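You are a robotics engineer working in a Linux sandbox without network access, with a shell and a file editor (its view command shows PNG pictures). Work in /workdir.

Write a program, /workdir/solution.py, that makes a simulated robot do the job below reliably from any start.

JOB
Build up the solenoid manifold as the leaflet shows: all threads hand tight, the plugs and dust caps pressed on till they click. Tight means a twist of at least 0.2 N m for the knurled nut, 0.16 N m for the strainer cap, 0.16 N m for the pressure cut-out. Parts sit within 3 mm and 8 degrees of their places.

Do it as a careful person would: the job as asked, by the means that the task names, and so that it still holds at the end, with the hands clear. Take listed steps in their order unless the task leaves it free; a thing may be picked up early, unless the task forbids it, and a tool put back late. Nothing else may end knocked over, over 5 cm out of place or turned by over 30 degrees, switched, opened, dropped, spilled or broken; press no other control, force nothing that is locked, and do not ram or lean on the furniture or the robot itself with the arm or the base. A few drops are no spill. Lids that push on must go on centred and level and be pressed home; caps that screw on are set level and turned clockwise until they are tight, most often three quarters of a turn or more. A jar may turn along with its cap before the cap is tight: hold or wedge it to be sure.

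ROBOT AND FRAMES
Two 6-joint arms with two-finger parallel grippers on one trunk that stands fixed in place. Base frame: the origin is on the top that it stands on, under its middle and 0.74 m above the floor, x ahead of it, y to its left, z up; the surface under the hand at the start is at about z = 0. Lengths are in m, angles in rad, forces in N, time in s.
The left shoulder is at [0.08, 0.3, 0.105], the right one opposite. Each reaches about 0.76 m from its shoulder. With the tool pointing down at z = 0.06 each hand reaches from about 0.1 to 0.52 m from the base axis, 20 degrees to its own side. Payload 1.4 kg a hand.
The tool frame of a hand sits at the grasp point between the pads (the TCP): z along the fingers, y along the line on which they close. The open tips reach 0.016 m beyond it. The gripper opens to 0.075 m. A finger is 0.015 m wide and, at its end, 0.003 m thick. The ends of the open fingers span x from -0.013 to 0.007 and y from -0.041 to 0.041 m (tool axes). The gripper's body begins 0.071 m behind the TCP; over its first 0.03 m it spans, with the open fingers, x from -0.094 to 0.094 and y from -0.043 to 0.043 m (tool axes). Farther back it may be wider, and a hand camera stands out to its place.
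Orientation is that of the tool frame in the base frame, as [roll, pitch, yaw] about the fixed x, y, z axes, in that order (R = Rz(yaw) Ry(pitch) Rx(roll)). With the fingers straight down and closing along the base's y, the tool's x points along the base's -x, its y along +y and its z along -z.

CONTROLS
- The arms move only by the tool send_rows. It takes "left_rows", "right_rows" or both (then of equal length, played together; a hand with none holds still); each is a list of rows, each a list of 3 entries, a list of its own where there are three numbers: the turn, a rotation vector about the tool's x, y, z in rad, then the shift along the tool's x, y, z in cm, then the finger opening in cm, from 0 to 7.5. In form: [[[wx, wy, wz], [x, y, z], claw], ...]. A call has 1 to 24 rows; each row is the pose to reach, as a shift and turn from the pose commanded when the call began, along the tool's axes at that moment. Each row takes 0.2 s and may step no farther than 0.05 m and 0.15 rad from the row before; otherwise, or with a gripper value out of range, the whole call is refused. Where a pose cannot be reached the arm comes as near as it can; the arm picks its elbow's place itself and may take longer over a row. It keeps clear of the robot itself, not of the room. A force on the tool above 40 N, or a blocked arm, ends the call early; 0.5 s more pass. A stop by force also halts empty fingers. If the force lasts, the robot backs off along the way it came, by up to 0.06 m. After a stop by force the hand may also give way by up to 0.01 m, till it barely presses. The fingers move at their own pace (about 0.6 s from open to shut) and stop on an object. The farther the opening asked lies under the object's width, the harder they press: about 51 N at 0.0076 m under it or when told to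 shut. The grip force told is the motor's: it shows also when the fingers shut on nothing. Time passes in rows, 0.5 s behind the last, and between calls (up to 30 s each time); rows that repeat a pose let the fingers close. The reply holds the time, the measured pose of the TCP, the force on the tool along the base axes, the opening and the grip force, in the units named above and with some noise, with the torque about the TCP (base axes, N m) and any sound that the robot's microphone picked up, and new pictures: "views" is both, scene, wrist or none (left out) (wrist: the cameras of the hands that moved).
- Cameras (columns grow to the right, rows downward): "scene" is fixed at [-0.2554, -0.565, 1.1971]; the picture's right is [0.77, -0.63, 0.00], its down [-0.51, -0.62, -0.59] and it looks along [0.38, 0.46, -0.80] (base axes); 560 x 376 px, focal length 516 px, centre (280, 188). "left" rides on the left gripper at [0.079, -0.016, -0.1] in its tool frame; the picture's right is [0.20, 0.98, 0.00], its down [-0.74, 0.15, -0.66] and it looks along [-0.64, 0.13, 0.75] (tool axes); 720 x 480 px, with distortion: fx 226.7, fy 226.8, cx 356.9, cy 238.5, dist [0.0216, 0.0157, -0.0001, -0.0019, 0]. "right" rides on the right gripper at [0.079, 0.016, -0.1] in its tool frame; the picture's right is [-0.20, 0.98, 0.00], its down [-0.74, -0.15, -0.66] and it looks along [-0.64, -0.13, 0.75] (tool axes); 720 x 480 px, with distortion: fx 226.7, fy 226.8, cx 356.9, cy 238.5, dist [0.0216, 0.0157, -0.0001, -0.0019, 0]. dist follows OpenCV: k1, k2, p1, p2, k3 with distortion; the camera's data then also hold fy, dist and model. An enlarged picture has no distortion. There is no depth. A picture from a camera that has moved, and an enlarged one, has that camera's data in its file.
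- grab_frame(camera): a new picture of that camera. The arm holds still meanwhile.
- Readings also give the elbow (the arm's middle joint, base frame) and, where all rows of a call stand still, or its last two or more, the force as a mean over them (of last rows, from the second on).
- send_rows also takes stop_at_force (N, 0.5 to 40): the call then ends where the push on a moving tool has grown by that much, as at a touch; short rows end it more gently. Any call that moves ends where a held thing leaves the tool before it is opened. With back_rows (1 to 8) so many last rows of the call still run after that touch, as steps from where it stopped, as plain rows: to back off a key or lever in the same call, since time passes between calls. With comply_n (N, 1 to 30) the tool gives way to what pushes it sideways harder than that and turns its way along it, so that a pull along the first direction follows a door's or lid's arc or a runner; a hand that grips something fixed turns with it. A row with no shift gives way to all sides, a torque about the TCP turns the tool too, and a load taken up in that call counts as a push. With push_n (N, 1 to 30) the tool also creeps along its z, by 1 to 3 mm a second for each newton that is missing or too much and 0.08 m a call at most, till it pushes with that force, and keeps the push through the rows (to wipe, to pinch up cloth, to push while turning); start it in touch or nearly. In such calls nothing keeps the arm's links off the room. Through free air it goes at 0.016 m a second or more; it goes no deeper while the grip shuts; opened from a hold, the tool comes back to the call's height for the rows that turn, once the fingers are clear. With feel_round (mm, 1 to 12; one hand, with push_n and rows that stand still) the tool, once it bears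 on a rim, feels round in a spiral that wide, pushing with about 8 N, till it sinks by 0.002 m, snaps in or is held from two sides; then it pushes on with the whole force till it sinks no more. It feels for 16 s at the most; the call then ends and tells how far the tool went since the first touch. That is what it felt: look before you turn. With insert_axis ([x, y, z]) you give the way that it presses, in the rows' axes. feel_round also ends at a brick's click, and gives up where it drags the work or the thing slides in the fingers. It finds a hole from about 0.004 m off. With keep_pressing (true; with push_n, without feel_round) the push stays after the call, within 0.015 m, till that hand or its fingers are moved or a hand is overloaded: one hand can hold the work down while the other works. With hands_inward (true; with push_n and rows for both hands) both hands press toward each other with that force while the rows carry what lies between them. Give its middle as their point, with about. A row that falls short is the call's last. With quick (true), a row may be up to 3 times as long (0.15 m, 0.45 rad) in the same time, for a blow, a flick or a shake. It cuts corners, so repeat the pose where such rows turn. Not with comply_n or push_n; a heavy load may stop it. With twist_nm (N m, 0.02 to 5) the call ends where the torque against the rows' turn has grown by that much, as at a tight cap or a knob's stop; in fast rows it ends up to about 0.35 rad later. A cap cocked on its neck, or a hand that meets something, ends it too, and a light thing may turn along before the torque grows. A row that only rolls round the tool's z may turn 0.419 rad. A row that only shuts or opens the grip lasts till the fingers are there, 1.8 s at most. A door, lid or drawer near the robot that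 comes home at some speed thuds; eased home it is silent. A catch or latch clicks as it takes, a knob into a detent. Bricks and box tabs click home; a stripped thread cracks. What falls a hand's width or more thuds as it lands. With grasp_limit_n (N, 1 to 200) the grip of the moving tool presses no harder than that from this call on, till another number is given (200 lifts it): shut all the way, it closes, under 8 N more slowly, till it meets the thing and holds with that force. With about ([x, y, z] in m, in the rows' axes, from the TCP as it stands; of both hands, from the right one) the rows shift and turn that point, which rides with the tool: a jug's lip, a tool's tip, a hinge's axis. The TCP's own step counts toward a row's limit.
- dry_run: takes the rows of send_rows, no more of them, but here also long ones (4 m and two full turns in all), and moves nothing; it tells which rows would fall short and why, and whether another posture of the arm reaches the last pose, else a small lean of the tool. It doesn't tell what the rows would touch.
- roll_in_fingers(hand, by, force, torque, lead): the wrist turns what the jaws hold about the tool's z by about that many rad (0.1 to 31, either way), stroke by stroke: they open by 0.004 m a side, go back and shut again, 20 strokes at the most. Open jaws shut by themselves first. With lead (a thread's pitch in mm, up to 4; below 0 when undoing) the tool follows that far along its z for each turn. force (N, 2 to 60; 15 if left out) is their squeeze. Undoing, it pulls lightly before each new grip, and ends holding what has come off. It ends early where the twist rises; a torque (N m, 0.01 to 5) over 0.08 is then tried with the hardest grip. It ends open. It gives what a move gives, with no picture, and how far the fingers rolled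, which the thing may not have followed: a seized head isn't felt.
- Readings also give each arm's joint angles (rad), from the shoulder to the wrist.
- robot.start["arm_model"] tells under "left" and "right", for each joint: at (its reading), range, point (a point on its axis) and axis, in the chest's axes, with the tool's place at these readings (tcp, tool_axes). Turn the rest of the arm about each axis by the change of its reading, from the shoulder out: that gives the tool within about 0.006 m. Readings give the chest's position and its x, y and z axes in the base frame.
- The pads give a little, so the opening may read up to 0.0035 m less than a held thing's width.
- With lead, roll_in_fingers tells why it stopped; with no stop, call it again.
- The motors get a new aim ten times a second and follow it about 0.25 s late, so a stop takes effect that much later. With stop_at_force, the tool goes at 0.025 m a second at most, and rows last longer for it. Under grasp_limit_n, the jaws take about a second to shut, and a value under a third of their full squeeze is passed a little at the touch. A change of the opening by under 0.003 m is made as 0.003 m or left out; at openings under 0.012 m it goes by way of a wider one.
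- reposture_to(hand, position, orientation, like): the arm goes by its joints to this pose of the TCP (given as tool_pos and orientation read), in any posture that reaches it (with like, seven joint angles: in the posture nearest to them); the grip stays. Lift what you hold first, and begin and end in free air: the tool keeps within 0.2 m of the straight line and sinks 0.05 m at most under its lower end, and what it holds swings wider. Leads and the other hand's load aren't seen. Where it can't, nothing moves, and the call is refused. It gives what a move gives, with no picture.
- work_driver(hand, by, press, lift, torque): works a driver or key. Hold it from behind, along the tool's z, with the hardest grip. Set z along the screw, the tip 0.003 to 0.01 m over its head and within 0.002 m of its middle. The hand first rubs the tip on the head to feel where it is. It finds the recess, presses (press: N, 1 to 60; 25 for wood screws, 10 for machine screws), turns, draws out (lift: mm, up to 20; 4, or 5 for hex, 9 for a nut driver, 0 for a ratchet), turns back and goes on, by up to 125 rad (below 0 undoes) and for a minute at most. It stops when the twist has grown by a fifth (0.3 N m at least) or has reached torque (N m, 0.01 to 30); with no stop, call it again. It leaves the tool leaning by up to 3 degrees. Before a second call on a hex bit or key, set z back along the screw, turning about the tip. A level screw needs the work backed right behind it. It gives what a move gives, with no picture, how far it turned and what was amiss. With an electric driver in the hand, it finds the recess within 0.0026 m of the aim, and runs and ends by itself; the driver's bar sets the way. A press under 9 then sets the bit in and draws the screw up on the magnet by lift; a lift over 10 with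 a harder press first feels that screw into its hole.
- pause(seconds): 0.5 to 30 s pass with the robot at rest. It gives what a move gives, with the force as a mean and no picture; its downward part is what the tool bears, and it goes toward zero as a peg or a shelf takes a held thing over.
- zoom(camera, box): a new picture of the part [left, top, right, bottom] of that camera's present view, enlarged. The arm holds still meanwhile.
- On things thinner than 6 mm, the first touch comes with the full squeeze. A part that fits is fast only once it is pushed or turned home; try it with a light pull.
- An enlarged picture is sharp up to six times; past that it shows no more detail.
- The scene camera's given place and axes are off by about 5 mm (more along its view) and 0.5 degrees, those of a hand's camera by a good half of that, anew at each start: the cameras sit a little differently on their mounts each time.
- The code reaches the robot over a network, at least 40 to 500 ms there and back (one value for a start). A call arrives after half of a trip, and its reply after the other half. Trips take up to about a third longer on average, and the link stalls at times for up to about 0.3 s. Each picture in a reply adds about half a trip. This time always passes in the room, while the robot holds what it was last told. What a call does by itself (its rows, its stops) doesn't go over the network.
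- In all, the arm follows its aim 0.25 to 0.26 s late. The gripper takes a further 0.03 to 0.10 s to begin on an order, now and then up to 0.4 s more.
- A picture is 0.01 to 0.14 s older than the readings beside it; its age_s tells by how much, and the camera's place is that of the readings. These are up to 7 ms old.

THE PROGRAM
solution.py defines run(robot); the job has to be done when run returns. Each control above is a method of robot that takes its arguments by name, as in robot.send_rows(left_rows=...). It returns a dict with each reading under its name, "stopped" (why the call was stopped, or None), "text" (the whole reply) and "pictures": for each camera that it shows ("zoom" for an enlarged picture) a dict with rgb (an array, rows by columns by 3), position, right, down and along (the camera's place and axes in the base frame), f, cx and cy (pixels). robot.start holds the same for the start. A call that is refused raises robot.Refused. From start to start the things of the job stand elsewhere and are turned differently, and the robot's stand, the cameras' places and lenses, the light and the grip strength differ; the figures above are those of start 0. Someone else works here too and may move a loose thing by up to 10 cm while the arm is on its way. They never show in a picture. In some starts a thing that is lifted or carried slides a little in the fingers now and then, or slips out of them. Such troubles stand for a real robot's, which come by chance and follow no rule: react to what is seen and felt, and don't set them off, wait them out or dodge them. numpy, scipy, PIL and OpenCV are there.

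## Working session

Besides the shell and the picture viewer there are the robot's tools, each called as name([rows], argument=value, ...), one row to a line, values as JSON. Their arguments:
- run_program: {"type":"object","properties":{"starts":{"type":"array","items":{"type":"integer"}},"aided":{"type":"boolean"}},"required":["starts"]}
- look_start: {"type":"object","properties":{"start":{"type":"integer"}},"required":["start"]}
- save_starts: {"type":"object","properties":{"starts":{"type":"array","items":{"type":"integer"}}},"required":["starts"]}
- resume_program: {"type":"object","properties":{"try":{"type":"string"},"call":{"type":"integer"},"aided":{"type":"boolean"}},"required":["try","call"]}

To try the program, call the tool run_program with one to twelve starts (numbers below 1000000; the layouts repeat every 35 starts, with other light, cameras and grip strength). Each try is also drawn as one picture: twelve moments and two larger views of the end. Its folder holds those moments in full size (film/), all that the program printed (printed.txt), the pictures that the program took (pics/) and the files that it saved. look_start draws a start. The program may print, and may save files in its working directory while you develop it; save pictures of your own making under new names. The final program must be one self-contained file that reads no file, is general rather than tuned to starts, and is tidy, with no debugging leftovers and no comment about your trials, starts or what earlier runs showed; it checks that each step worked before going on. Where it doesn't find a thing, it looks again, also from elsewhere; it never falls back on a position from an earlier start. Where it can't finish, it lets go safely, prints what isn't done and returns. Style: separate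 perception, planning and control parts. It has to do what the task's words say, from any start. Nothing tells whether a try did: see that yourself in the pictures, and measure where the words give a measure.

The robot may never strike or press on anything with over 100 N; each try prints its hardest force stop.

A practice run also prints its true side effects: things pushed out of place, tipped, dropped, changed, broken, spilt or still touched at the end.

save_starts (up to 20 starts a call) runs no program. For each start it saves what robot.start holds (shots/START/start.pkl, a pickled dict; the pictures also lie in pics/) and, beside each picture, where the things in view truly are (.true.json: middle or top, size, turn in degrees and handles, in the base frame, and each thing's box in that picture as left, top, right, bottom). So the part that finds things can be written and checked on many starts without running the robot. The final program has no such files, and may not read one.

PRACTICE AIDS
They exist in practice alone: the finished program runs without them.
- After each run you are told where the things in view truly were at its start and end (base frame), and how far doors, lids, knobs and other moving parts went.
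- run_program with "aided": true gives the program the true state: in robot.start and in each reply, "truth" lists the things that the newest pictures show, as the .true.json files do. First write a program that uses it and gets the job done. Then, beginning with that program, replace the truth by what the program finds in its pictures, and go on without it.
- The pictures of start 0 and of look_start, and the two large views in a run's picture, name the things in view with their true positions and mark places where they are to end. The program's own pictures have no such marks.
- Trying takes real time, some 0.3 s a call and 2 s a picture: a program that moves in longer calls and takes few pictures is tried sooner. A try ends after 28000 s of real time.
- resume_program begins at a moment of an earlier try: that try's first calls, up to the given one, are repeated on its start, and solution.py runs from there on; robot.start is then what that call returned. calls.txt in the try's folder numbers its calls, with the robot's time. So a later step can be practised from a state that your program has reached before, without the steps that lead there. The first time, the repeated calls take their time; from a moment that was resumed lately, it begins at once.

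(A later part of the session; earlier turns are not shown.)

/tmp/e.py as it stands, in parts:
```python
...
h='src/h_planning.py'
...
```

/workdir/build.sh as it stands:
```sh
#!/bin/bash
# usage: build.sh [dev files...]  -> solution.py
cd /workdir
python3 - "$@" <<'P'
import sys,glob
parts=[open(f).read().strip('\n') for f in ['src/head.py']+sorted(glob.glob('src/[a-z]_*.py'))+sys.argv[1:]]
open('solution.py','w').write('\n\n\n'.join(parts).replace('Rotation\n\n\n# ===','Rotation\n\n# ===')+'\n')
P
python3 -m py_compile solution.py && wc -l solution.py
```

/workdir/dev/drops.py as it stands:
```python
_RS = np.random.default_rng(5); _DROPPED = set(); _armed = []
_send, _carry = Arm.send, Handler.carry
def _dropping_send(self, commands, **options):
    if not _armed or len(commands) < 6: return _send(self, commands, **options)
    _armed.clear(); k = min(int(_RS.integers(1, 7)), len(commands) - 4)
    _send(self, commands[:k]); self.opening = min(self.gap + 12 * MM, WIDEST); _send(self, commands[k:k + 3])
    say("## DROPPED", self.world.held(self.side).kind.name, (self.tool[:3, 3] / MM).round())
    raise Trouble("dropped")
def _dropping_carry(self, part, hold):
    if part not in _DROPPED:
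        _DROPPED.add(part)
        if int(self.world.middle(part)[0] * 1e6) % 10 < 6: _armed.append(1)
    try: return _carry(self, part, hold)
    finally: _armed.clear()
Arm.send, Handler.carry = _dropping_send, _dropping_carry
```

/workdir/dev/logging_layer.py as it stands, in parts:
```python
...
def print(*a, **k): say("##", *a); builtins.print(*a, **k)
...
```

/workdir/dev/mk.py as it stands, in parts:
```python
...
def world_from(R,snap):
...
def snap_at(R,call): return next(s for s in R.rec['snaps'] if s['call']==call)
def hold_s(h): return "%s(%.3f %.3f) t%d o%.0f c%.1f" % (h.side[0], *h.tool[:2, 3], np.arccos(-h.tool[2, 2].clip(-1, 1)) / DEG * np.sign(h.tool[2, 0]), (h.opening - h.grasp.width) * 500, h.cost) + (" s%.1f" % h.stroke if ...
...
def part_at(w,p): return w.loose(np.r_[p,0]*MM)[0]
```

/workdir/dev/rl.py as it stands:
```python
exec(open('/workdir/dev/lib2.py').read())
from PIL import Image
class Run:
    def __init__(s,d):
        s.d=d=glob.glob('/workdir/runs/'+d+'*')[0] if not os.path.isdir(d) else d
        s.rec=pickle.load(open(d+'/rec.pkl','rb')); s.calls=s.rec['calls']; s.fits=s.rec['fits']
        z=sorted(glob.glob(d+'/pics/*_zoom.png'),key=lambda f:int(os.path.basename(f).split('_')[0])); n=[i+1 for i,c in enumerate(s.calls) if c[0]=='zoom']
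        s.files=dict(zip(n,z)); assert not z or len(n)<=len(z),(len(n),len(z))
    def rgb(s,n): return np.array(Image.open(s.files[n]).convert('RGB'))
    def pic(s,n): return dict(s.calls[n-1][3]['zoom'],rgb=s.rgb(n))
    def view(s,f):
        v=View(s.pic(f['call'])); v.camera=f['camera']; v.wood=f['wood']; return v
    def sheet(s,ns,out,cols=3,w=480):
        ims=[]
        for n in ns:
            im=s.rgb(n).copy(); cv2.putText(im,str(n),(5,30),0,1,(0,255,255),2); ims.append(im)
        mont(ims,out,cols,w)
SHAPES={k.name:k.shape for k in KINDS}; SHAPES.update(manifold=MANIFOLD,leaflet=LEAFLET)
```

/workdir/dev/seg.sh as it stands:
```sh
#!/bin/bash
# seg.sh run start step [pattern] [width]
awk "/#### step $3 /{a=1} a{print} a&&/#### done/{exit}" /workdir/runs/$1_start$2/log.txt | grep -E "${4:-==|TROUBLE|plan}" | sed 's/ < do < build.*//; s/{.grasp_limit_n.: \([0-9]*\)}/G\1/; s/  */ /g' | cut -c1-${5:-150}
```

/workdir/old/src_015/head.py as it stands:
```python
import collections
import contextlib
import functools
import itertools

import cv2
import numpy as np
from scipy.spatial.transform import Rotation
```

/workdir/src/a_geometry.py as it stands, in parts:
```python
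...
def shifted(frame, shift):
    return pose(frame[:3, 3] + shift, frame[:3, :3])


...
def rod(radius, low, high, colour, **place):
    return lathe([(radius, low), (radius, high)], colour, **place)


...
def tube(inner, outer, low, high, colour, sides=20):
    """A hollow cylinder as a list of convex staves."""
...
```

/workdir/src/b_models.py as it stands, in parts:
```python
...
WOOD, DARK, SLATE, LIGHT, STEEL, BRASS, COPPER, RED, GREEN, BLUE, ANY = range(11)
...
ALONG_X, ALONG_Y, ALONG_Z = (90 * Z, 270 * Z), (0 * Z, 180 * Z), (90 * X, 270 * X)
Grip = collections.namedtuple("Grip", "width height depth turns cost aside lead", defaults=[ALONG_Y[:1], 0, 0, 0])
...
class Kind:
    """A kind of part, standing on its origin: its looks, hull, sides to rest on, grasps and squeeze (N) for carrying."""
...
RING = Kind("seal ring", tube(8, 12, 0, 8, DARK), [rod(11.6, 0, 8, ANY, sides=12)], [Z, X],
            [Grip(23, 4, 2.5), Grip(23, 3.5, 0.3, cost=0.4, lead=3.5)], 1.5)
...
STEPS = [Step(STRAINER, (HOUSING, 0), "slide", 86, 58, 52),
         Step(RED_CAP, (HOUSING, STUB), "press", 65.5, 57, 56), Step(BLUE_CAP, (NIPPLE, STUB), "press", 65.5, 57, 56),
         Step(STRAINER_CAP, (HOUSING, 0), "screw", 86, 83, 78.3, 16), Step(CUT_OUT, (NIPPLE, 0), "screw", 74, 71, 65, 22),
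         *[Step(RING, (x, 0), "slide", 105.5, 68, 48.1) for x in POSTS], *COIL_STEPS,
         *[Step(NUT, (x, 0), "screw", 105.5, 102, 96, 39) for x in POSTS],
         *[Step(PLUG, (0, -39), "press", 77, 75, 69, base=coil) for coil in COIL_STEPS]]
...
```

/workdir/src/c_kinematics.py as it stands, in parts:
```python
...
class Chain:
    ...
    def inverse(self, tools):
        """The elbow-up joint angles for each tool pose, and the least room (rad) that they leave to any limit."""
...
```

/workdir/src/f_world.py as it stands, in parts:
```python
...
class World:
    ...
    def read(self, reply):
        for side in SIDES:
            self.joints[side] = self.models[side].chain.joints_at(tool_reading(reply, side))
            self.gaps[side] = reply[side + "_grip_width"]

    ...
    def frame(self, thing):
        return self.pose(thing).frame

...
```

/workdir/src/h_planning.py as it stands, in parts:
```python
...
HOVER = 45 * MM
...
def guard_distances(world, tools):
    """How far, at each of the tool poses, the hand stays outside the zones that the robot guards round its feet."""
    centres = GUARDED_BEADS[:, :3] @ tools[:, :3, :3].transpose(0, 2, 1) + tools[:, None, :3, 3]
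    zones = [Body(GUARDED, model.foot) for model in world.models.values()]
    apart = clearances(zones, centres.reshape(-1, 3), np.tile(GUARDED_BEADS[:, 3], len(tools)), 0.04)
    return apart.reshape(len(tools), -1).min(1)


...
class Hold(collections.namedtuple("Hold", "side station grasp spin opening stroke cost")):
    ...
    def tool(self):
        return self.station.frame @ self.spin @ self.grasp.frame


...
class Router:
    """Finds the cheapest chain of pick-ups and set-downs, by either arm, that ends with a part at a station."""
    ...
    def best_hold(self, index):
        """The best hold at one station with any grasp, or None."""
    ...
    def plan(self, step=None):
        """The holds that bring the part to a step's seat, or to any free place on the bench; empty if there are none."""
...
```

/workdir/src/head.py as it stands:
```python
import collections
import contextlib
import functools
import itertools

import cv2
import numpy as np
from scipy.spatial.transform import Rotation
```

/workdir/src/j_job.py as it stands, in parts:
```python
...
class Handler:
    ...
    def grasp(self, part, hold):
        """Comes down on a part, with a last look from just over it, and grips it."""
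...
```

```bash
cd /workdir && cat > /tmp/t1.py <<'EOF'
exec(open('/workdir/dev/mk.py').read())
R=Run('035_start19'); w=world_from(R,snap_at(R,117)); p=part_at(w,(121,357))
print(w.frame(p).round(3))
import time
def show():
    r=Router(w,p); t=time.time(); h=r.best_hold(0)
    if h: 
        J=w.models[h.side].inverse(h.tool[None])
        print(hold_s(h),h.grasp.width,J[0].round(2),J[1].round(2),guard_distances(w,np.array([h.tool,shifted(h.tool,HOVER*Z)])).round(3),round(time.time()-t,1))
    print(' | '.join(map(hold_s,Router(w,p).plan(STEPS[5]))))
show()
K=Kind("seal ring", tube(8, 12, 0, 8, DARK), [rod(11.6, 0, 8, ANY, sides=12)], [Z, X],
            [Grip(23, 4, 2.5), Grip(23, 3.5, 0.3, cost=0.4, lead=3.5), Grip(8,4,5,ALONG_Z,2)], 1.5)
RING.grasps=K.grasps
show()
print(w.models['left'].chain.limits)
EOF
python3 /tmp/t1.py
```

```text
[[ 0.    -0.968 -0.249  0.121]
 [-0.001 -0.249  0.968  0.353]
 [-1.    -0.    -0.001  0.012]
 [ 0.     0.     0.     1.   ]]
l(0.118 0.365) t22 o3 c14.3 0.023 [[-1.51 -0.15  2.5   1.06  1.41  0.28]] [0.38] [-0.035 -0.01 ] 0.3
l(0.118 0.365) t22 o3 c14.3 | l(0.190 0.158) t22 o9 c1.0 | l(0.191 0.159) t-52 o9 c1.9 | l(0.353 0.331) t37 o4 c11.1
l(0.118 0.365) t22 o3 c14.3 0.023 [[-1.51 -0.15  2.5   1.06  1.41  0.28]] [0.38] [-0.035 -0.01 ] 1.7
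l(0.118 0.365) t22 o3 c14.3 | l(0.190 0.158) t22 o9 c1.0 | l(0.191 0.159) t-52 o9 c1.9 | l(0.353 0.331) t37 o4 c11.1
[[-2.5831  3.0194]
 [-1.5359  2.0595]
 [ 0.0349  3.0543]
 [-1.5359  1.5359]
 [ 0.0349  3.1067]
 [-2.0595  2.0595]]
```

```bash
cd /workdir && ./build.sh dev/logging_layer.py dev/drops.py && cat dev/logging_layer.py | head -120
```

```text
2687 solution.py

# ---- development logging ----
import pickle, time, traceback, builtins, os
np.set_printoptions(precision=4, suppress=True, linewidth=200)
_LOG = open("log.txt", "w", buffering=1)
_REC, _FITS, _SNAPS, _SIGHTS = [], [], [], []
def say(*a): _LOG.write(" ".join(str(x) for x in a) + "\n")
def print(*a, **k): say("##", *a); builtins.print(*a, **k)
def mmdeg(d): return " ".join("%.1f" % a for a in np.r_[d[:3] / MM, d[3:] / DEG])
def name_of(shape):
    return next((k.name for k in KINDS if k.shape is shape), "manifold" if shape is MANIFOLD else "leaflet" if shape is LEAFLET else "fingers")
class Spy:
    def __init__(s, robot): s.r, s.start, s.n, s.clock, s.truth = robot, robot.start, 0, 0, []
    def __getattr__(s, name):
        f = getattr(s.r, name)
        if name == "Refused": return f
        def call(**kw):
            r = f(**kw); s.n += 1; s.clock = r.get("clock", s.clock)
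            _REC.append((name, kw, {k: v for k, v in r.items() if k != "pictures"},
                         {c: {k: v for k, v in p.items() if k != "rgb"} for c, p in (r.get("pictures") or {}).items()}))
            if r.get("truth"): s.truth = r["truth"].get("things", []) if isinstance(r["truth"], dict) else r["truth"]
            side = "left" if "left_rows" in kw or kw.get("hand") == "left" else "right"
            if name not in ("zoom", "grab_frame", "dry_run"):
                extra = [l for l in r["text"].split("\n") if l.strip() and not l.lstrip().startswith(("left_", "right_", "clock", "chest", "left joints", "right joints", "stopped"))]
                say("[%d %.0fs]" % (s.n, s.clock), name[:4], side[0], len(kw.get(side + "_rows", [])), {k: v for k, v in kw.items() if "rows" not in k} or "",
                    "gap %.1f" % (r[side + "_grip_width"] * 1000), "g", r[side + "_finger_force"], "F", r[side + "_contact_force"], "T", r[side + "_torque"], (r["stopped"] or "")[:90], " / ".join(extra)[:300])
            else: say("[%d]" % s.n, name, kw.get("camera"))
            return r
        return call
def snapshot(world):
    return dict(joints=dict(world.joints), gaps=dict(world.gaps), values={k: v.copy() for k, v in world.belief.values.items() if not isinstance(k, Thing)},
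        things=[(name_of(t.shape), t.parent, world.frame(t)) for t in (world.manifold, world.leaflet, *world.parts) if t.parent])
def _note(self, view, shape, best, step, surprise):
    say("    fit", view.name, name_of(shape), "q%.2f n%d s%.1f |" % (best.quality, best.count, surprise), mmdeg(step))
    _FITS.append(dict(call=view.call, camera=view.camera, wood=view.wood, shape=name_of(shape), frame=best.frame, quality=best.quality, count=best.count, surprise=surprise, name=view.name, step=step,
        information=best.information, **{**snapshot(self.world), "all_joints": dict(self.world.joints), "joints": view.joints}))
Eyes.note = _note
def _wrap(cls, name, before=None, after=None):
    f = getattr(cls, name)
    def g(self, *a, **k):
        if before: before(self, *a, **k)
        t = time.process_time(); r = f(self, *a, **k)
        if after: after(self, r, time.process_time() - t, *a, **k)
        return r
    setattr(cls, name, g)
def _adopted(self, view, t, *a, **k):
    view.call = self.robot.n; _SNAPS.append(dict(call=view.call, name=view.name, camera=view.camera, wood=view.wood, **snapshot(self.world)))
_wrap(Eyes, "adopt", after=_adopted)
def _identified(self, f, t, view, place, *a, **k):
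    say("    cand", view.call, (place[:2] * 1000).round(), f.kind.name, "up", f.frame[2, :3].round() + 0, "m%.0f q%.2f %s cpu %.1f" % (f.merit, f.quality, "" if f.flat else "LEAN", t))
    _SIGHTS.append(dict(call=view.call, place=place, kind=f.kind.name, frame=f.frame, merit=f.merit, quality=f.quality, flat=f.flat))
_wrap(Finder, "identify", after=_identified)
_presence = presence
def presence(view, body, others):
    p = _presence(view, body, others); say("    presence", name_of(body.shape), "%.2f" % p); return p
_wrap(Arm, "glide", after=lambda self, r, t, tool, *a, **k: say("    miss", mmdeg(difference(self.tool, tool))))
_wrap(Arm, "travel", after=lambda self, r, t, goal, *a, **k: say("    arrive", ((self.joints - goal) * 1000).round(), "cpu %.1f" % t))
def _hold(h): return "%s(%.3f %.3f) t%d o%.0f c%.1f" % (h.side[0], *h.tool[:2, 3], np.arccos(-h.tool[2, 2].clip(-1, 1)) / DEG * np.sign(h.tool[2, 0]), (h.opening - h.grasp.width) * 500, h.cost) + (" s%.1f" % h.stroke if h.stroke else "")
_wrap(Router, "plan", after=lambda self, H, t, *a, **k: say("  plan", self.kind.name, "cpu %.1f" % t, " | ".join(map(_hold, H))))
for _c, _n in [(Scout, "inspect"), (Scout, "looks_seated")] + [(Handler, n) for n in ("grasp", "carry", "set_down", "fit_on", "clear", "make_room")]:
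    _wrap(_c, _n, before=lambda self, *a, _n=_n, **k: (lambda part: say("==", _n, part.kind.name, part.parent and (self.world.middle(part) * 1000).round(1), "%.0fs" % self.eyes.robot.clock))(next(x for x in a if isinstance(x, Thing))))
_wrap(Scout, "search", before=lambda self, *a, **k: say("== search", k, [p.kind.name for p in self.world.missing()]), after=lambda self, r, t, *a, **k: say("== searched; missing", [p.kind.name for p in self.world.missing()]))
def truth_near(robot, point):
    T = [t for t in robot.truth if "centre" in t and np.linalg.norm((np.array(t["centre"]) - point)[:2]) < 0.025 and t["centre"][2] > 0.03]
    return " ; ".join("%s %s y%s t%s %s" % (t["name"], t["centre"], t["yaw"], t["tilt"], t["foot_top_z"]) for t in T[-9:])
def _at(self, tag):
    f = inv(self.world.seat(self.step, 0)) @ self.arm.tool @ self.in_hand
    say("    AT", tag, (f[:3, 3] / MM).round(1), "tilt", (f[:2, 2] / DEG).round(1), "turn %.2f" % self.turn)
for _n in ("hover", "lower", "stir", "press", "stroke", "regrip", "poke"):
    _wrap(Seating, _n, before=(lambda self, *a, **k: _at(self, "caught")) if _n == "stir" else None, after=None if _n == "poke" else lambda self, r, t, *a, _n=_n, **k: _at(self, "%s %s" % (_n, "" if r is None else r)))
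def _seated(self, r, t, side, part):
    f = self.world.belief.values[part]
    say("  SEATED", part.kind.name, r, (f[:3, 3] / MM).round(1), (rotvec(f) / DEG).round(1), "sd %.1f" % (np.sqrt(self.world.belief.spread(self.world.belief.pose(part))[2, 2]) / MM), "TRUTH", truth_near(self.robot, self.world.middle(part)))
_wrap(Scout, "looks_seated", after=_seated)
_wrap(Job, "do", before=lambda self, step: say("#### step", STEPS.index(step) + 1, step.kind.name, "%.0fs" % self.scout.robot.clock), after=lambda self, r, t, step: (say("#### done", step.kind.name, r, "cpu %.0f" % t), dump(self)))
_wrap(Trouble, "__init__", before=lambda self, *a: say("!! TROUBLE", str(a[0])[:100], "<", " < ".join(f.name for f in traceback.extract_stack()[::-1] if f.name not in ("g", "<lambda>"))[:110]))
def dump(job):
    pickle.dump(dict(start=job.scout.robot.start, calls=_REC, fits=_FITS, snaps=_SNAPS, sights=_SIGHTS, end=snapshot(job.world)), open("rec.pkl", "wb"))
def run(robot):
    job = Job(Spy(robot))
    try:
        try: job.build()
        except Trouble as trouble: print(f"Gave up: {trouble}.")
        finally: job.finish()
    except Exception: print(traceback.format_exc()[-700:])
    print("end %.0fs cpu %.0f" % (job.scout.robot.clock, time.process_time())); dump(job)
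```

run_program(starts=[70,71,72,73,76,77,82,88], aided=true)

```text
start 70: the program ran to its end; ended at 2875 s after 1224 calls; force stops 0; side effects: none; picture: runs/036_start70/film.png
truly, at the start (base frame, m): seal ring middle [0.221, 0.168, 0.004], turned 94.0 degrees; valve coil middle [0.174, 0.244, 0.02], turned -83.0 degrees; seal ring middle [0.328, 0.429, 0.004], turned 26.0 degrees; valve coil middle [0.252, 0.263, 0.02], turned 174.0 degrees; seal ring middle [0.377, 0.496, 0.004], turned 117.0 degrees; valve coil middle [0.451, 0.272, 0.02], turned -176.0 degrees; mesh strainer middle [0.502, 0.408, 0.024], turned 157.0 degrees; knurled nut middle [0.087, 0.135, 0.008], turned 127.0 degrees; coil plug middle [0.244, 0.093, 0.013], turned -1.0 degrees; knurled nut middle [0.145, 0.039, 0.008], turned -115.0 degrees; coil plug middle [0.357, 0.045, 0.021], turned 24.0 degrees; knurled nut middle [0.457, 0.031, 0.008], turned 108.0 degrees; coil plug middle [0.181, -0.092, 0.013], turned 8.0 degrees; strainer cap middle [0.275, 0.642, 0.014], turned -152.0 degrees; pressure cut-out middle [0.227, -0.3, 0.013], turned -18.0 degrees; dust cap middle [0.458, 0.095, 0.008], turned -158.0 degrees
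truly, at the end (base frame, m): valve coil middle [0.321, 0.24, 0.076], turned -96.0 degrees; seal ring middle [0.338, 0.239, 0.052], turned 10.0 degrees; valve coil middle [0.313, 0.169, 0.076], turned -96.0 degrees; seal ring middle [0.322, 0.096, 0.052], turned 84.0 degrees; valve coil middle [0.491, 0.203, 0.019], turned 147.0 degrees; knurled nut middle [0.087, 0.135, 0.008], turned 127.0 degrees; coil plug middle [0.399, -0.125, 0.018], turned 0.0 degrees; knurled nut middle [0.145, 0.039, 0.008], turned -115.0 degrees; coil plug middle [0.357, 0.045, 0.021], turned 24.0 degrees; knurled nut middle [0.457, 0.031, 0.008], turned 108.0 degrees; coil plug middle [0.181, -0.092, 0.013], turned 8.0 degrees; strainer cap middle [0.346, 0.314, 0.092], turned -167.0 degrees; pressure cut-out middle [0.313, 0.02, 0.088], turned -20.0 degrees; dust cap middle [0.408, 0.307, 0.064], turned 180.0 degrees; dust cap middle [0.375, 0.013, 0.064], turned -152.0 degrees; plug holder middle [0.269, -0.148, 0.011], turned -96.0 degrees
Gave up: no hand can get at the red coil and bring it to its place.
Not done: part 11, the red coil.
Not done: part 12, the knurled nut.
Not done: part 13, the knurled nut.
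Not done: part 14, the knurled nut.
Not done: part 15, the coil plug.
Not done: part 16, the coil plug.
Not done: part 17, the coil plug.
end 2875s cpu 1211

start 71: the program ran to its end; ended at 3856 s after 2020 calls; force stops 0; side effects: none; picture: runs/036_start71/film.png
truly, at the start (base frame, m): seal ring middle [0.477, 0.228, 0.004], turned -22.0 degrees; valve coil middle [0.575, 0.507, 0.02], turned -57.0 degrees; seal ring middle [0.236, 0.226, 0.004], turned 49.0 degrees; valve coil middle [0.142, 0.558, 0.02], turned 123.0 degrees; seal ring middle [0.376, 0.484, 0.004], turned -51.0 degrees; valve coil middle [0.275, 0.318, 0.02], turned 66.0 degrees; mesh strainer middle [0.305, 0.449, 0.024], turned 103.0 degrees; knurled nut middle [0.178, -0.14, 0.008], turned -155.0 degrees; coil plug middle [0.316, -0.234, 0.013], turned -144.0 degrees; coil plug middle [0.142, -0.005, 0.013], turned -18.0 degrees; knurled nut middle [0.376, -0.401, 0.008], turned -133.0 degrees; coil plug middle [0.314, -0.302, 0.013], turned -42.0 degrees; strainer cap middle [0.423, 0.404, 0.014], turned -5.0 degrees; pressure cut-out middle [0.235, 0.019, 0.013], turned -163.0 degrees; dust cap middle [0.4, -0.187, 0.008], turned 125.0 degrees; plug holder middle [0.261, -0.215, 0.011], turned -99.0 degrees
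truly, at the end (base frame, m): seal ring middle [0.337, 0.097, 0.052], turned -63.0 degrees; valve coil middle [0.332, 0.171, 0.076], turned -99.0 degrees; valve coil middle [0.321, 0.099, 0.076], turned -99.0 degrees; seal ring middle [0.326, 0.026, 0.052], turned 134.0 degrees; valve coil middle [0.309, 0.028, 0.076], turned -99.0 degrees; mesh strainer middle [0.36, 0.243, 0.076], turned -158.0 degrees; knurled nut middle [0.348, 0.168, 0.104], turned -93.0 degrees; coil plug middle [0.292, 0.104, 0.086], turned -99.0 degrees; knurled nut middle [0.337, 0.097, 0.104], turned -59.0 degrees; coil plug middle [0.303, 0.175, 0.086], turned -99.0 degrees; knurled nut middle [0.326, 0.026, 0.104], turned -11.0 degrees; coil plug middle [0.28, 0.033, 0.086], turned -99.0 degrees; strainer cap middle [0.361, 0.243, 0.092], turned -25.0 degrees; pressure cut-out middle [0.313, -0.049, 0.088], turned 95.0 degrees; dust cap middle [0.422, 0.233, 0.064], turned 17.0 degrees; dust cap middle [0.375, -0.059, 0.064], turned 60.0 degrees
end 3856s cpu 655

start 72: the program ran to its end; ended at 6959 s after 1006 calls; force stops 0; side effects: none; picture: runs/036_start72/film.png
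truly, at the start (base frame, m): seal ring middle [0.233, 0.61, 0.004], turned -48.0 degrees; valve coil middle [0.295, 0.448, 0.02], turned 114.0 degrees; seal ring middle [0.558, 0.517, 0.004], turned 151.0 degrees; valve coil middle [0.15, 0.525, 0.02], turned 3.0 degrees; seal ring middle [0.328, 0.585, 0.004], turned -102.0 degrees; valve coil middle [0.2, 0.368, 0.02], turned -135.0 degrees; mesh strainer middle [0.611, 0.567, 0.024], turned 114.0 degrees; knurled nut middle [0.14, -0.125, 0.008], turned -72.0 degrees; coil plug middle [0.269, 0.009, 0.013], turned -157.0 degrees; knurled nut middle [0.227, 0.178, 0.008], turned 137.0 degrees; coil plug middle [0.245, -0.174, 0.013], turned 155.0 degrees; knurled nut middle [0.407, -0.074, 0.008], turned 119.0 degrees; coil plug middle [0.405, -0.248, 0.013], turned -47.0 degrees; strainer cap middle [0.293, 0.314, 0.014], turned 75.0 degrees; pressure cut-out middle [0.231, 0.248, 0.013], turned -81.0 degrees; dust cap middle [0.59, -0.128, 0.008], turned -147.0 degrees
truly, at the end (base frame, m): seal ring middle [0.358, 0.15, 0.054], turned -118.0 degrees; valve coil middle [0.353, 0.295, 0.076], turned -95.0 degrees; valve coil middle [0.175, 0.513, 0.019], turned 7.0 degrees; seal ring middle [0.364, 0.222, 0.052], turned -164.0 degrees; valve coil middle [0.2, 0.368, 0.02], turned -135.0 degrees; knurled nut middle [0.14, -0.125, 0.008], turned -72.0 degrees; coil plug middle [0.269, 0.009, 0.013], turned -157.0 degrees; knurled nut middle [0.227, 0.178, 0.008], turned 137.0 degrees; coil plug middle [0.245, -0.174, 0.013], turned 155.0 degrees; knurled nut middle [0.407, -0.074, 0.008], turned 119.0 degrees; coil plug middle [0.405, -0.248, 0.013], turned -47.0 degrees; strainer cap middle [0.375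, 0.37, 0.092], turned -74.0 degrees; pressure cut-out middle [0.353, 0.074, 0.088], turned -80.0 degrees; dust cap middle [0.437, 0.365, 0.064], turned -22.0 degrees; dust cap middle [0.414, 0.07, 0.064], turned 8.0 degrees
Gave up: no hand can get at the green coil and bring it to its place.
Not done: part 10, the green coil.
Not done: part 11, the red coil.
Not done: part 12, the knurled nut.
Not done: part 13, the knurled nut.
Not done: part 14, the knurled nut.
Not done: part 15, the coil plug.
Not done: part 16, the coil plug.
Not done: part 17, the coil plug.
end 6959s cpu 5584

start 73: the program ran to its end; ended at 7112 s after 996 calls; force stops 0; side effects: none; picture: runs/036_start73/film.png
truly, at the start (base frame, m): seal ring middle [0.274, 0.461, 0.004], turned -28.0 degrees; valve coil middle [0.202, 0.47, 0.02], turned 125.0 degrees; seal ring middle [0.315, 0.598, 0.004], turned -174.0 degrees; valve coil middle [0.393, 0.547, 0.02], turned -90.0 degrees; seal ring middle [0.575, 0.459, 0.004], turned -145.0 degrees; valve coil middle [0.356, 0.686, 0.02], turned -19.0 degrees; mesh strainer middle [0.121, 0.547, 0.024], turned 9.0 degrees; knurled nut middle [0.345, -0.172, 0.008], turned 38.0 degrees; coil plug middle [0.367, -0.096, 0.013], turned -11.0 degrees; coil plug middle [0.227, 0.123, 0.013], turned 161.0 degrees; knurled nut middle [0.287, -0.289, 0.008], turned -98.0 degrees; coil plug middle [0.154, -0.197, 0.013], turned 166.0 degrees; strainer cap middle [0.203, 0.263, 0.014], turned -29.0 degrees; pressure cut-out middle [0.215, -0.055, 0.013], turned -76.0 degrees; dust cap middle [0.055, -0.087, 0.008], turned 156.0 degrees; dust cap middle [0.143, -0.157, 0.008], turned 84.0 degrees
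truly, at the end (base frame, m): seal ring middle [0.348, 0.285, 0.052], turned -59.0 degrees; valve coil middle [0.332, 0.287, 0.076], turned -95.0 degrees; seal ring middle [0.336, 0.142, 0.052], turned -154.0 degrees; valve coil middle [0.36, 0.463, 0.019], turned -81.0 degrees; seal ring middle [0.342, 0.214, 0.052], turned -59.0 degrees; valve coil middle [0.356, 0.686, 0.02], turned -19.0 degrees; knurled nut middle [0.345, -0.172, 0.008], turned 38.0 degrees; knurled nut middle [0.194, 0.192, 0.008], turned 52.0 degrees; coil plug middle [0.227, 0.123, 0.013], turned 161.0 degrees; knurled nut middle [0.287, -0.289, 0.008], turned -98.0 degrees; coil plug middle [0.154, -0.197, 0.013], turned 166.0 degrees; strainer cap middle [0.355, 0.361, 0.092], turned 62.0 degrees; dust cap middle [0.416, 0.356, 0.064], turned -175.0 degrees
Gave up: no hand can get at the green coil and bring it to its place.
Not done: part 10, the green coil.
Not done: part 11, the red coil.
Not done: part 12, the knurled nut.
Not done: part 13, the knurled nut.
Not done: part 14, the knurled nut.
Not done: part 15, the coil plug.
Not done: part 16, the coil plug.
Not done: part 17, the coil plug.
end 7112s cpu 6010

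start 76: the program ran to its end; ended at 2716 s after 1484 calls; force stops 0; side effects: vm nut on the floor; picture: runs/036_start76/film.png
truly, at the start (base frame, m): seal ring middle [0.285, 0.167, 0.004], turned 24.0 degrees; valve coil middle [0.311, 0.08, 0.02], turned 132.0 degrees; seal ring middle [0.062, 0.144, 0.004], turned -170.0 degrees; valve coil middle [0.173, -0.181, 0.02], turned 0.0 degrees; seal ring middle [0.204, 0.211, 0.004], turned -93.0 degrees; valve coil middle [0.184, -0.014, 0.02], turned 112.0 degrees; mesh strainer middle [0.232, -0.136, 0.024], turned -41.0 degrees; knurled nut middle [0.426, -0.458, 0.008], turned 26.0 degrees; coil plug middle [0.395, -0.695, 0.013], turned 70.0 degrees; knurled nut middle [0.272, -0.418, 0.008], turned 45.0 degrees; coil plug middle [0.268, -0.556, 0.013], turned 101.0 degrees; knurled nut middle [0.168, -0.4, 0.008], turned 99.0 degrees; coil plug middle [0.519, -0.449, 0.013], turned -81.0 degrees; strainer cap middle [0.168, 0.119, 0.014], turned 51.0 degrees; pressure cut-out middle [0.261, -0.29, 0.013], turned 151.0 degrees; dust cap middle [0.561, -0.516, 0.008], turned -62.0 degrees
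truly, at the end (base frame, m): valve coil middle [0.326, -0.176, 0.076], turned -80.0 degrees; valve coil middle [0.338, -0.246, 0.076], turned -80.0 degrees; valve coil middle [0.351, -0.317, 0.076], turned -80.0 degrees; coil plug middle [0.395, -0.695, 0.013], turned 70.0 degrees; knurled nut middle [0.342, -0.173, 0.104], turned 161.0 degrees; coil plug middle [0.268, -0.556, 0.013], turned 101.0 degrees; knurled nut middle [0.354, -0.244, 0.104], turned 160.0 degrees; coil plug middle [0.519, -0.449, 0.013], turned -81.0 degrees; strainer cap middle [0.328, -0.098, 0.092], turned 157.0 degrees; pressure cut-out middle [0.38, -0.389, 0.088], turned -102.0 degrees; dust cap middle [0.389, -0.087, 0.064], turned -18.0 degrees; dust cap middle [0.441, -0.378, 0.064], turned 107.0 degrees; plug holder middle [0.386, -0.563, 0.011], turned -80.0 degrees; oil bottle middle [0.579, 0.406, 0.065], turned -88.0 degrees; spray can middle [0.585, 0.305, 0.1], turned -74.0 degrees
Gave up: no knurled nut is to be found.
Not done: part 14, the knurled nut.
Not done: part 15, the coil plug.
Not done: part 16, the coil plug.
Not done: part 17, the coil plug.
end 2716s cpu 665

start 77: the program ran to its end; ended at 1572 s after 791 calls; force stops 0; side effects: none; picture: runs/036_start77/film.png
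truly, at the start (base frame, m): valve coil middle [0.063, -0.133, 0.02], turned -33.0 degrees; valve coil middle [0.224, 0.316, 0.02], turned -169.0 degrees; valve coil middle [0.234, 0.215, 0.02], turned 106.0 degrees; mesh strainer middle [0.229, 0.11, 0.024], turned 137.0 degrees; knurled nut middle [0.291, -0.522, 0.008], turned 103.0 degrees; coil plug middle [0.231, -0.338, 0.013], turned -107.0 degrees; knurled nut middle [0.511, -0.527, 0.008], turned 128.0 degrees; coil plug middle [0.285, -0.445, 0.013], turned -20.0 degrees; knurled nut middle [0.146, -0.286, 0.008], turned -26.0 degrees; coil plug middle [0.454, -0.26, 0.013], turned -128.0 degrees; strainer cap middle [0.11, 0.197, 0.014], turned -178.0 degrees; pressure cut-out middle [0.429, -0.43, 0.013], turned 11.0 degrees; dust cap middle [0.236, -0.228, 0.008], turned 7.0 degrees; dust cap middle [0.228, -0.548, 0.008], turned -12.0 degrees; plug holder middle [0.348, -0.457, 0.011], turned -82.0 degrees; leaflet middle [0.607, -0.221, 0.133], turned -85.0 degrees
truly, at the end (base frame, m): seal ring middle [0.114, -0.265, 0.004], turned -115.0 degrees; valve coil middle [0.063, -0.133, 0.02], turned -33.0 degrees; valve coil middle [0.224, 0.316, 0.02], turned -169.0 degrees; valve coil middle [0.234, 0.215, 0.02], turned 106.0 degrees; knurled nut middle [0.291, -0.522, 0.008], turned 103.0 degrees; coil plug middle [0.231, -0.338, 0.013], turned -107.0 degrees; knurled nut middle [0.511, -0.527, 0.008], turned 128.0 degrees; coil plug middle [0.285, -0.445, 0.013], turned -20.0 degrees; knurled nut middle [0.146, -0.286, 0.008], turned -26.0 degrees; coil plug middle [0.465, -0.353, 0.013], turned -133.0 degrees; pressure cut-out middle [0.35, -0.283, 0.088], turned -53.0 degrees; plug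 holder middle [0.348, -0.457, 0.011], turned -82.0 degrees; oil bottle middle [0.584, 0.502, 0.065], turned -90.0 degrees; spray can middle [0.585, 0.402, 0.1], turned -76.0 degrees
Gave up: no hand can get at the seal ring and bring it to its place.
Not done: part 8, the seal ring.
Not done: part 9, the blue coil.
Not done: part 10, the green coil.
Not done: part 11, the red coil.
Not done: part 12, the knurled nut.
Not done: part 13, the knurled nut.
Not done: part 14, the knurled nut.
Not done: part 15, the coil plug.
Not done: part 16, the coil plug.
Not done: part 17, the coil plug.
end 1572s cpu 535

start 82: the program ran to its end; ended at 1752 s after 907 calls; force stops 0; side effects: none; picture: runs/036_start82/film.png
truly, at the start (base frame, m): valve coil middle [0.33, 0.618, 0.02], turned 86.0 degrees; seal ring middle [0.436, 0.681, 0.004], turned 26.0 degrees; valve coil middle [0.558, 0.521, 0.02], turned 139.0 degrees; seal ring middle [0.537, 0.631, 0.004], turned -39.0 degrees; valve coil middle [0.134, 0.488, 0.02], turned -29.0 degrees; mesh strainer middle [0.495, 0.735, 0.024], turned -66.0 degrees; knurled nut middle [0.336, 0.312, 0.008], turned -129.0 degrees; coil plug middle [0.193, 0.258, 0.013], turned -40.0 degrees; knurled nut middle [0.43, -0.047, 0.008], turned 168.0 degrees; coil plug middle [0.464, 0.064, 0.013], turned -1.0 degrees; knurled nut middle [0.49, -0.115, 0.008], turned 3.0 degrees; coil plug middle [0.174, 0.024, 0.013], turned 58.0 degrees; strainer cap middle [0.239, 0.44, 0.014], turned 108.0 degrees; pressure cut-out middle [0.158, -0.155, 0.013], turned -78.0 degrees; dust cap middle [0.251, 0.17, 0.008], turned 140.0 degrees; dust cap middle [0.217, -0.068, 0.008], turned 36.0 degrees
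truly, at the end (base frame, m): seal ring middle [0.336, 0.709, 0.004], turned 24.0 degrees; valve coil middle [0.33, 0.618, 0.02], turned 86.0 degrees; seal ring middle [0.436, 0.681, 0.004], turned 26.0 degrees; valve coil middle [0.558, 0.521, 0.02], turned 139.0 degrees; seal ring middle [0.537, 0.631, 0.004], turned -39.0 degrees; valve coil middle [0.134, 0.488, 0.02], turned -29.0 degrees; mesh strainer middle [0.425, 0.413, 0.076], turned 24.0 degrees; knurled nut middle [0.336, 0.312, 0.008], turned -129.0 degrees; coil plug middle [0.193, 0.258, 0.013], turned -40.0 degrees; knurled nut middle [0.43, -0.047, 0.008], turned 168.0 degrees; coil plug middle [0.233, 0.122, 0.018], turned 120.0 degrees; knurled nut middle [0.49, -0.115, 0.008], turned 3.0 degrees; coil plug middle [0.174, 0.024, 0.013], turned 58.0 degrees; strainer cap middle [0.293, 0.439, 0.014], turned 60.0 degrees; pressure cut-out middle [0.158, -0.155, 0.013], turned -78.0 degrees; dust cap middle [0.486, 0.401, 0.064], turned 85.0 degrees
Gave up: the strainer cap catches on its seat.
Not done: part 4, the strainer cap.
Not done: part 5, the pressure cut-out.
Not done: part 6, the seal ring.
Not done: part 7, the seal ring.
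Not done: part 8, the seal ring.
Not done: part 9, the blue coil.
Not done: part 10, the green coil.
Not done: part 11, the red coil.
Not done: part 12, the knurled nut.
Not done: part 13, the knurled nut.
Not done: part 14, the knurled nut.
Not done: part 15, the coil plug.
Not done: part 16, the coil plug.
Not done: part 17, the coil plug.
end 1752s cpu 271

start 88: the program ran to its end; ended at 3668 s after 1607 calls; force stops 1, the hardest at 40 N; side effects: none; picture: runs/036_start88/film.png
truly, at the start (base frame, m): seal ring middle [0.09, -0.139, 0.004], turned 91.0 degrees; valve coil middle [0.201, 0.006, 0.02], turned -149.0 degrees; seal ring middle [0.269, -0.254, 0.004], turned -25.0 degrees; valve coil middle [0.198, -0.235, 0.02], turned -91.0 degrees; valve coil middle [0.391, 0.09, 0.02], turned 71.0 degrees; mesh strainer middle [0.498, -0.121, 0.024], turned -68.0 degrees; knurled nut middle [0.464, -0.523, 0.008], turned 15.0 degrees; coil plug middle [0.426, -0.183, 0.021], turned 99.0 degrees; knurled nut middle [0.439, -0.448, 0.008], turned 40.0 degrees; coil plug middle [0.402, -0.704, 0.013], turned -46.0 degrees; knurled nut middle [0.304, -0.655, 0.008], turned 97.0 degrees; coil plug middle [0.209, -0.36, 0.013], turned 137.0 degrees; strainer cap middle [0.239, 0.278, 0.014], turned -41.0 degrees; pressure cut-out middle [0.499, -0.447, 0.013], turned -9.0 degrees; dust cap middle [0.491, -0.348, 0.008], turned 136.0 degrees; dust cap middle [0.079, -0.522, 0.008], turned 128.0 degrees
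truly, at the end (base frame, m): valve coil middle [0.345, -0.242, 0.076], turned -85.0 degrees; valve coil middle [0.351, -0.314, 0.076], turned -85.0 degrees; coil plug middle [0.322, -0.316, 0.086], turned -84.0 degrees; knurled nut middle [0.367, -0.312, 0.104], turned -144.0 degrees; coil plug middle [0.316, -0.244, 0.086], turned -85.0 degrees; pressure cut-out middle [0.374, -0.388, 0.088], turned 169.0 degrees; dust cap middle [0.409, -0.087, 0.064], turned 125.0 degrees; dust cap middle [0.436, -0.382, 0.064], turned 45.0 degrees; plug holder middle [0.365, -0.561, 0.011], turned -85.0 degrees
end 3667s cpu 633
```

```bash
cd /workdir && ls runs | tail -10 && grep -c DROPPED runs/036_*/log.txt; grep -h DROPPED runs/036_*/log.txt | awk '{print $3,$4}' | sort | uniq -c; dev/seg.sh 036 70 11 "==|TROUBLE|plan|DROP" 170 | head -50
```

```text
035_start41
035_start44
036_start70
036_start71
036_start72
036_start73
036_start76
036_start77
036_start82
036_start88
runs/036_start70/log.txt:8
runs/036_start71/log.txt:11
runs/036_start72/log.txt:6
runs/036_start73/log.txt:7
runs/036_start76/log.txt:7
runs/036_start77/log.txt:5
runs/036_start82/log.txt:4
runs/036_start88/log.txt:11
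      3 blue coil
      6 blue dust
      7 coil plug
      5 green coil
      4 knurled nut
      6 mesh strainer
      3 pressure cut-out
      3 red coil
      5 red dust
     10 seal ring
      7 strainer cap
 plan red coil cpu 0.2 l(0.452 0.258) t-7 o3 c2.0 | l(0.321 0.098) t-7 o4 c1.3
== inspect red coil [450.9 273.6 20. ] 1687s
 plan red coil cpu 0.2 l(0.452 0.261) t-7 o3 c1.4 | l(0.321 0.098) t-7 o4 c1.3
== grasp red coil [451. 276.6 20. ] 1722s
 plan red coil cpu 0.0 l(0.321 0.098) t-7 o4 c1.3
== carry red coil [447.8 276.4 53.6] 1739s
## DROPPED red coil [408. 233. 151.]
!! TROUBLE dropped < _dropping_send < travel < carry < _dropping_carry < bring
== search {} ['red coil']
== searched; missing ['red coil']
== search {'thorough': True} ['red coil']
== searched; missing ['knurled nut', 'knurled nut', 'coil plug']
 plan red coil cpu 3.2 l(0.496 0.182) t-16 o3 c3.8
== inspect red coil [479.4 179.7 18.9] 2008s
 plan red coil cpu 3.0 l(0.497 0.182) t-6 o3 c4.1
== grasp red coil [480.2 180.3 19. ] 2023s
 plan red coil cpu 5.0 
 plan red coil cpu 4.8 
== make_room red coil [476.9 183.7 51.2] 2043s
== clear red coil [476.9 183.7 51.2] 2043s
 plan red coil cpu 16.0 
 plan red coil cpu 16.1 
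!! TROUBLE no hand can get at the red coil and bring it to its place < next_hold < bring < clear < empty_hands < make_room < next_hold < bring
 plan red coil cpu 16.6 
 plan red coil cpu 16.4 
!! TROUBLE no hand can get at the red coil and bring it to its place < next_hold < bring < clear < empty_hands < make_room < next_hold < bring
 plan red coil cpu 16.5 
 plan red coil cpu 15.5 
!! TROUBLE no hand can get at the red coil and bring it to its place < next_hold < bring < clear < empty_hands < make_room < next_hold < bring
 plan red coil cpu 15.4 
 plan red coil cpu 15.0 
!! TROUBLE no hand can get at the red coil and bring it to its place < next_hold < bring < clear < empty_hands < make_room < next_hold < bring
 plan red coil cpu 14.9 
 plan red coil cpu 14.7 
!! TROUBLE no hand can get at the red coil and bring it to its place < next_hold < bring < clear < empty_hands < make_room < next_hold < bring
 plan red coil cpu 15.3 
 plan red coil cpu 15.3 
!! TROUBLE no hand can get at the red coil and bring it to its place < next_hold < bring < clear < empty_hands < make_room < next_hold < bring
 plan red coil cpu 5.1 
== clear coil plug [243.6 95.1 12.5] 2207s
 plan coil plug cpu 2.8 l(0.236 0.087) t37 o9 c2.1 | l(0.186 0.032) t-52 o9 c1.4
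== inspect coil plug [243.6 95.1 12.5] 2238s
!! TROUBLE the coil plug is not where it was < inspect < bring < clear < make_room < next_hold < bring
== search {} ['red coil', 'knurled nut', 'knurled nut', 'coil plug', 'coil plug']
== searched; missing []
 plan coil plug cpu 3.1 l(0.240 0.091) t0 o9 c1.5 | l(0.209 0.125) t0 o9 c0.6
== inspect coil plug [243.4 94. 12.5] 2282s
 plan coil plug cpu 2.9 l(0.241 0.090) t0 o9 c0.8 | l(0.209 0.125) t0 o9 c0.6
== grasp coil plug [244.6 93.5 12.5] 2298s
 plan coil plug cpu 3.5 l(0.210 0.125) t0 o9 c0.3
```

```bash
cd /workdir && dev/seg.sh 036 72 10 "==|TROUBLE|plan|DROP" 170 | head -24; dev/seg.sh 036 73 10 "==|TROUBLE|plan|DROP" 170 | head -24
```

```text
 plan green coil cpu 0.0 l(0.149 0.540) t0 o9 c1.0 | l(0.364 0.220) t0 o4 c1.1
== inspect green coil [150.1 523.1 19.9] 1406s
 plan green coil cpu 0.0 l(0.149 0.540) t0 o9 c0.4 | l(0.364 0.220) t0 o4 c1.1
== grasp green coil [150.1 523.1 20. ] 1414s
 plan green coil cpu 0.0 l(0.363 0.220) t0 o4 c1.1
== carry green coil [150.5 521.3 61.5] 1435s
## DROPPED green coil [277. 474. 149.]
!! TROUBLE dropped < _dropping_send < travel < carry < _dropping_carry < bring
== search {} ['green coil']
== searched; missing []
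 plan green coil cpu 2.7 l(0.150 0.509) t-45 o9 c14.9 | l(0.200 0.539) t45 o9 c1.3 | l(0.194 0.542) t0 o9 c0.2 | l(0.364 0.220) t0 o4 c1.1
== inspect green coil [174.3 513.7 19. ] 1443s
 plan green coil cpu 2.8 l(0.151 0.510) t-45 o9 c14.5 | l(0.200 0.539) t45 o9 c1.3 | l(0.194 0.542) t0 o9 c0.3 | l(0.364 0.220) t0 o4 c1.1
== grasp green coil [175.1 515.1 19. ] 1450s
!! TROUBLE the arm fell short < send < _dropping_send < follow < glide < settle < grasp < bring
 plan green coil cpu 2.5 l(0.151 0.511) t-45 o9 c14.2 | l(0.200 0.539) t45 o9 c1.3 | l(0.194 0.542) t0 o9 c0.3 | l(0.364 0.220) t0 o4 c1.1
== inspect green coil [175.3 515.6 19. ] 1471s
 plan green coil cpu 3.0 l(0.152 0.510) t-45 o9 c14.4 | l(0.200 0.539) t45 o9 c1.3 | l(0.194 0.542) t0 o9 c0.3 | l(0.364 0.220) t0 o4 c1.1
== grasp green coil [175.7 514.9 19. ] 1476s
!! TROUBLE the arm fell short < send < _dropping_send < follow < glide < settle < grasp < bring
 plan green coil cpu 0.3 l(0.152 0.513) t-16 o9 c1.4
== inspect green coil [175.3 515. 19. ] 1495s
 plan green coil cpu 0.4 l(0.152 0.512) t-9 o9 c0.9
== grasp green coil [174.7 514.6 19. ] 1498s
 plan green coil cpu 0.0 l(0.408 0.550) t0 o9 c1.2 | l(0.341 0.216) t0 o4 c1.0
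== inspect green coil [391.6 549.8 20. ] 1206s
 plan green coil cpu 0.0 l(0.408 0.550) t0 o9 c0.5 | l(0.341 0.216) t0 o4 c1.0
== grasp green coil [391.8 549.6 20. ] 1211s
 plan green coil cpu 0.0 l(0.341 0.216) t0 o4 c1.0
== carry green coil [394.3 549.7 62.4] 1224s
## DROPPED green coil [376. 365. 169.]
!! TROUBLE dropped < _dropping_send < travel < carry < _dropping_carry < bring
== search {} ['green coil']
== searched; missing []
 plan green coil cpu 0.5 l(0.371 0.437) t-21 o9 c1.4
== inspect green coil [379.1 457.3 19. ] 1237s
 plan green coil cpu 0.3 l(0.368 0.437) t-15 o9 c0.7
== grasp green coil [376.7 458.7 19. ] 1243s
 plan green coil cpu 4.1 
 plan green coil cpu 4.0 
== make_room green coil [368.1 457.3 57.8] 1263s
== clear green coil [368.1 457.3 57.8] 1263s
 plan green coil cpu 14.7 
 plan green coil cpu 15.0 
!! TROUBLE no hand can get at the green coil and bring it to its place < next_hold < bring < clear < empty_hands < make_room < next_hold < bring
 plan green coil cpu 14.4 
 plan green coil cpu 14.4 
!! TROUBLE no hand can get at the green coil and bring it to its place < next_hold < bring < clear < empty_hands < make_room < next_hold < bring
```

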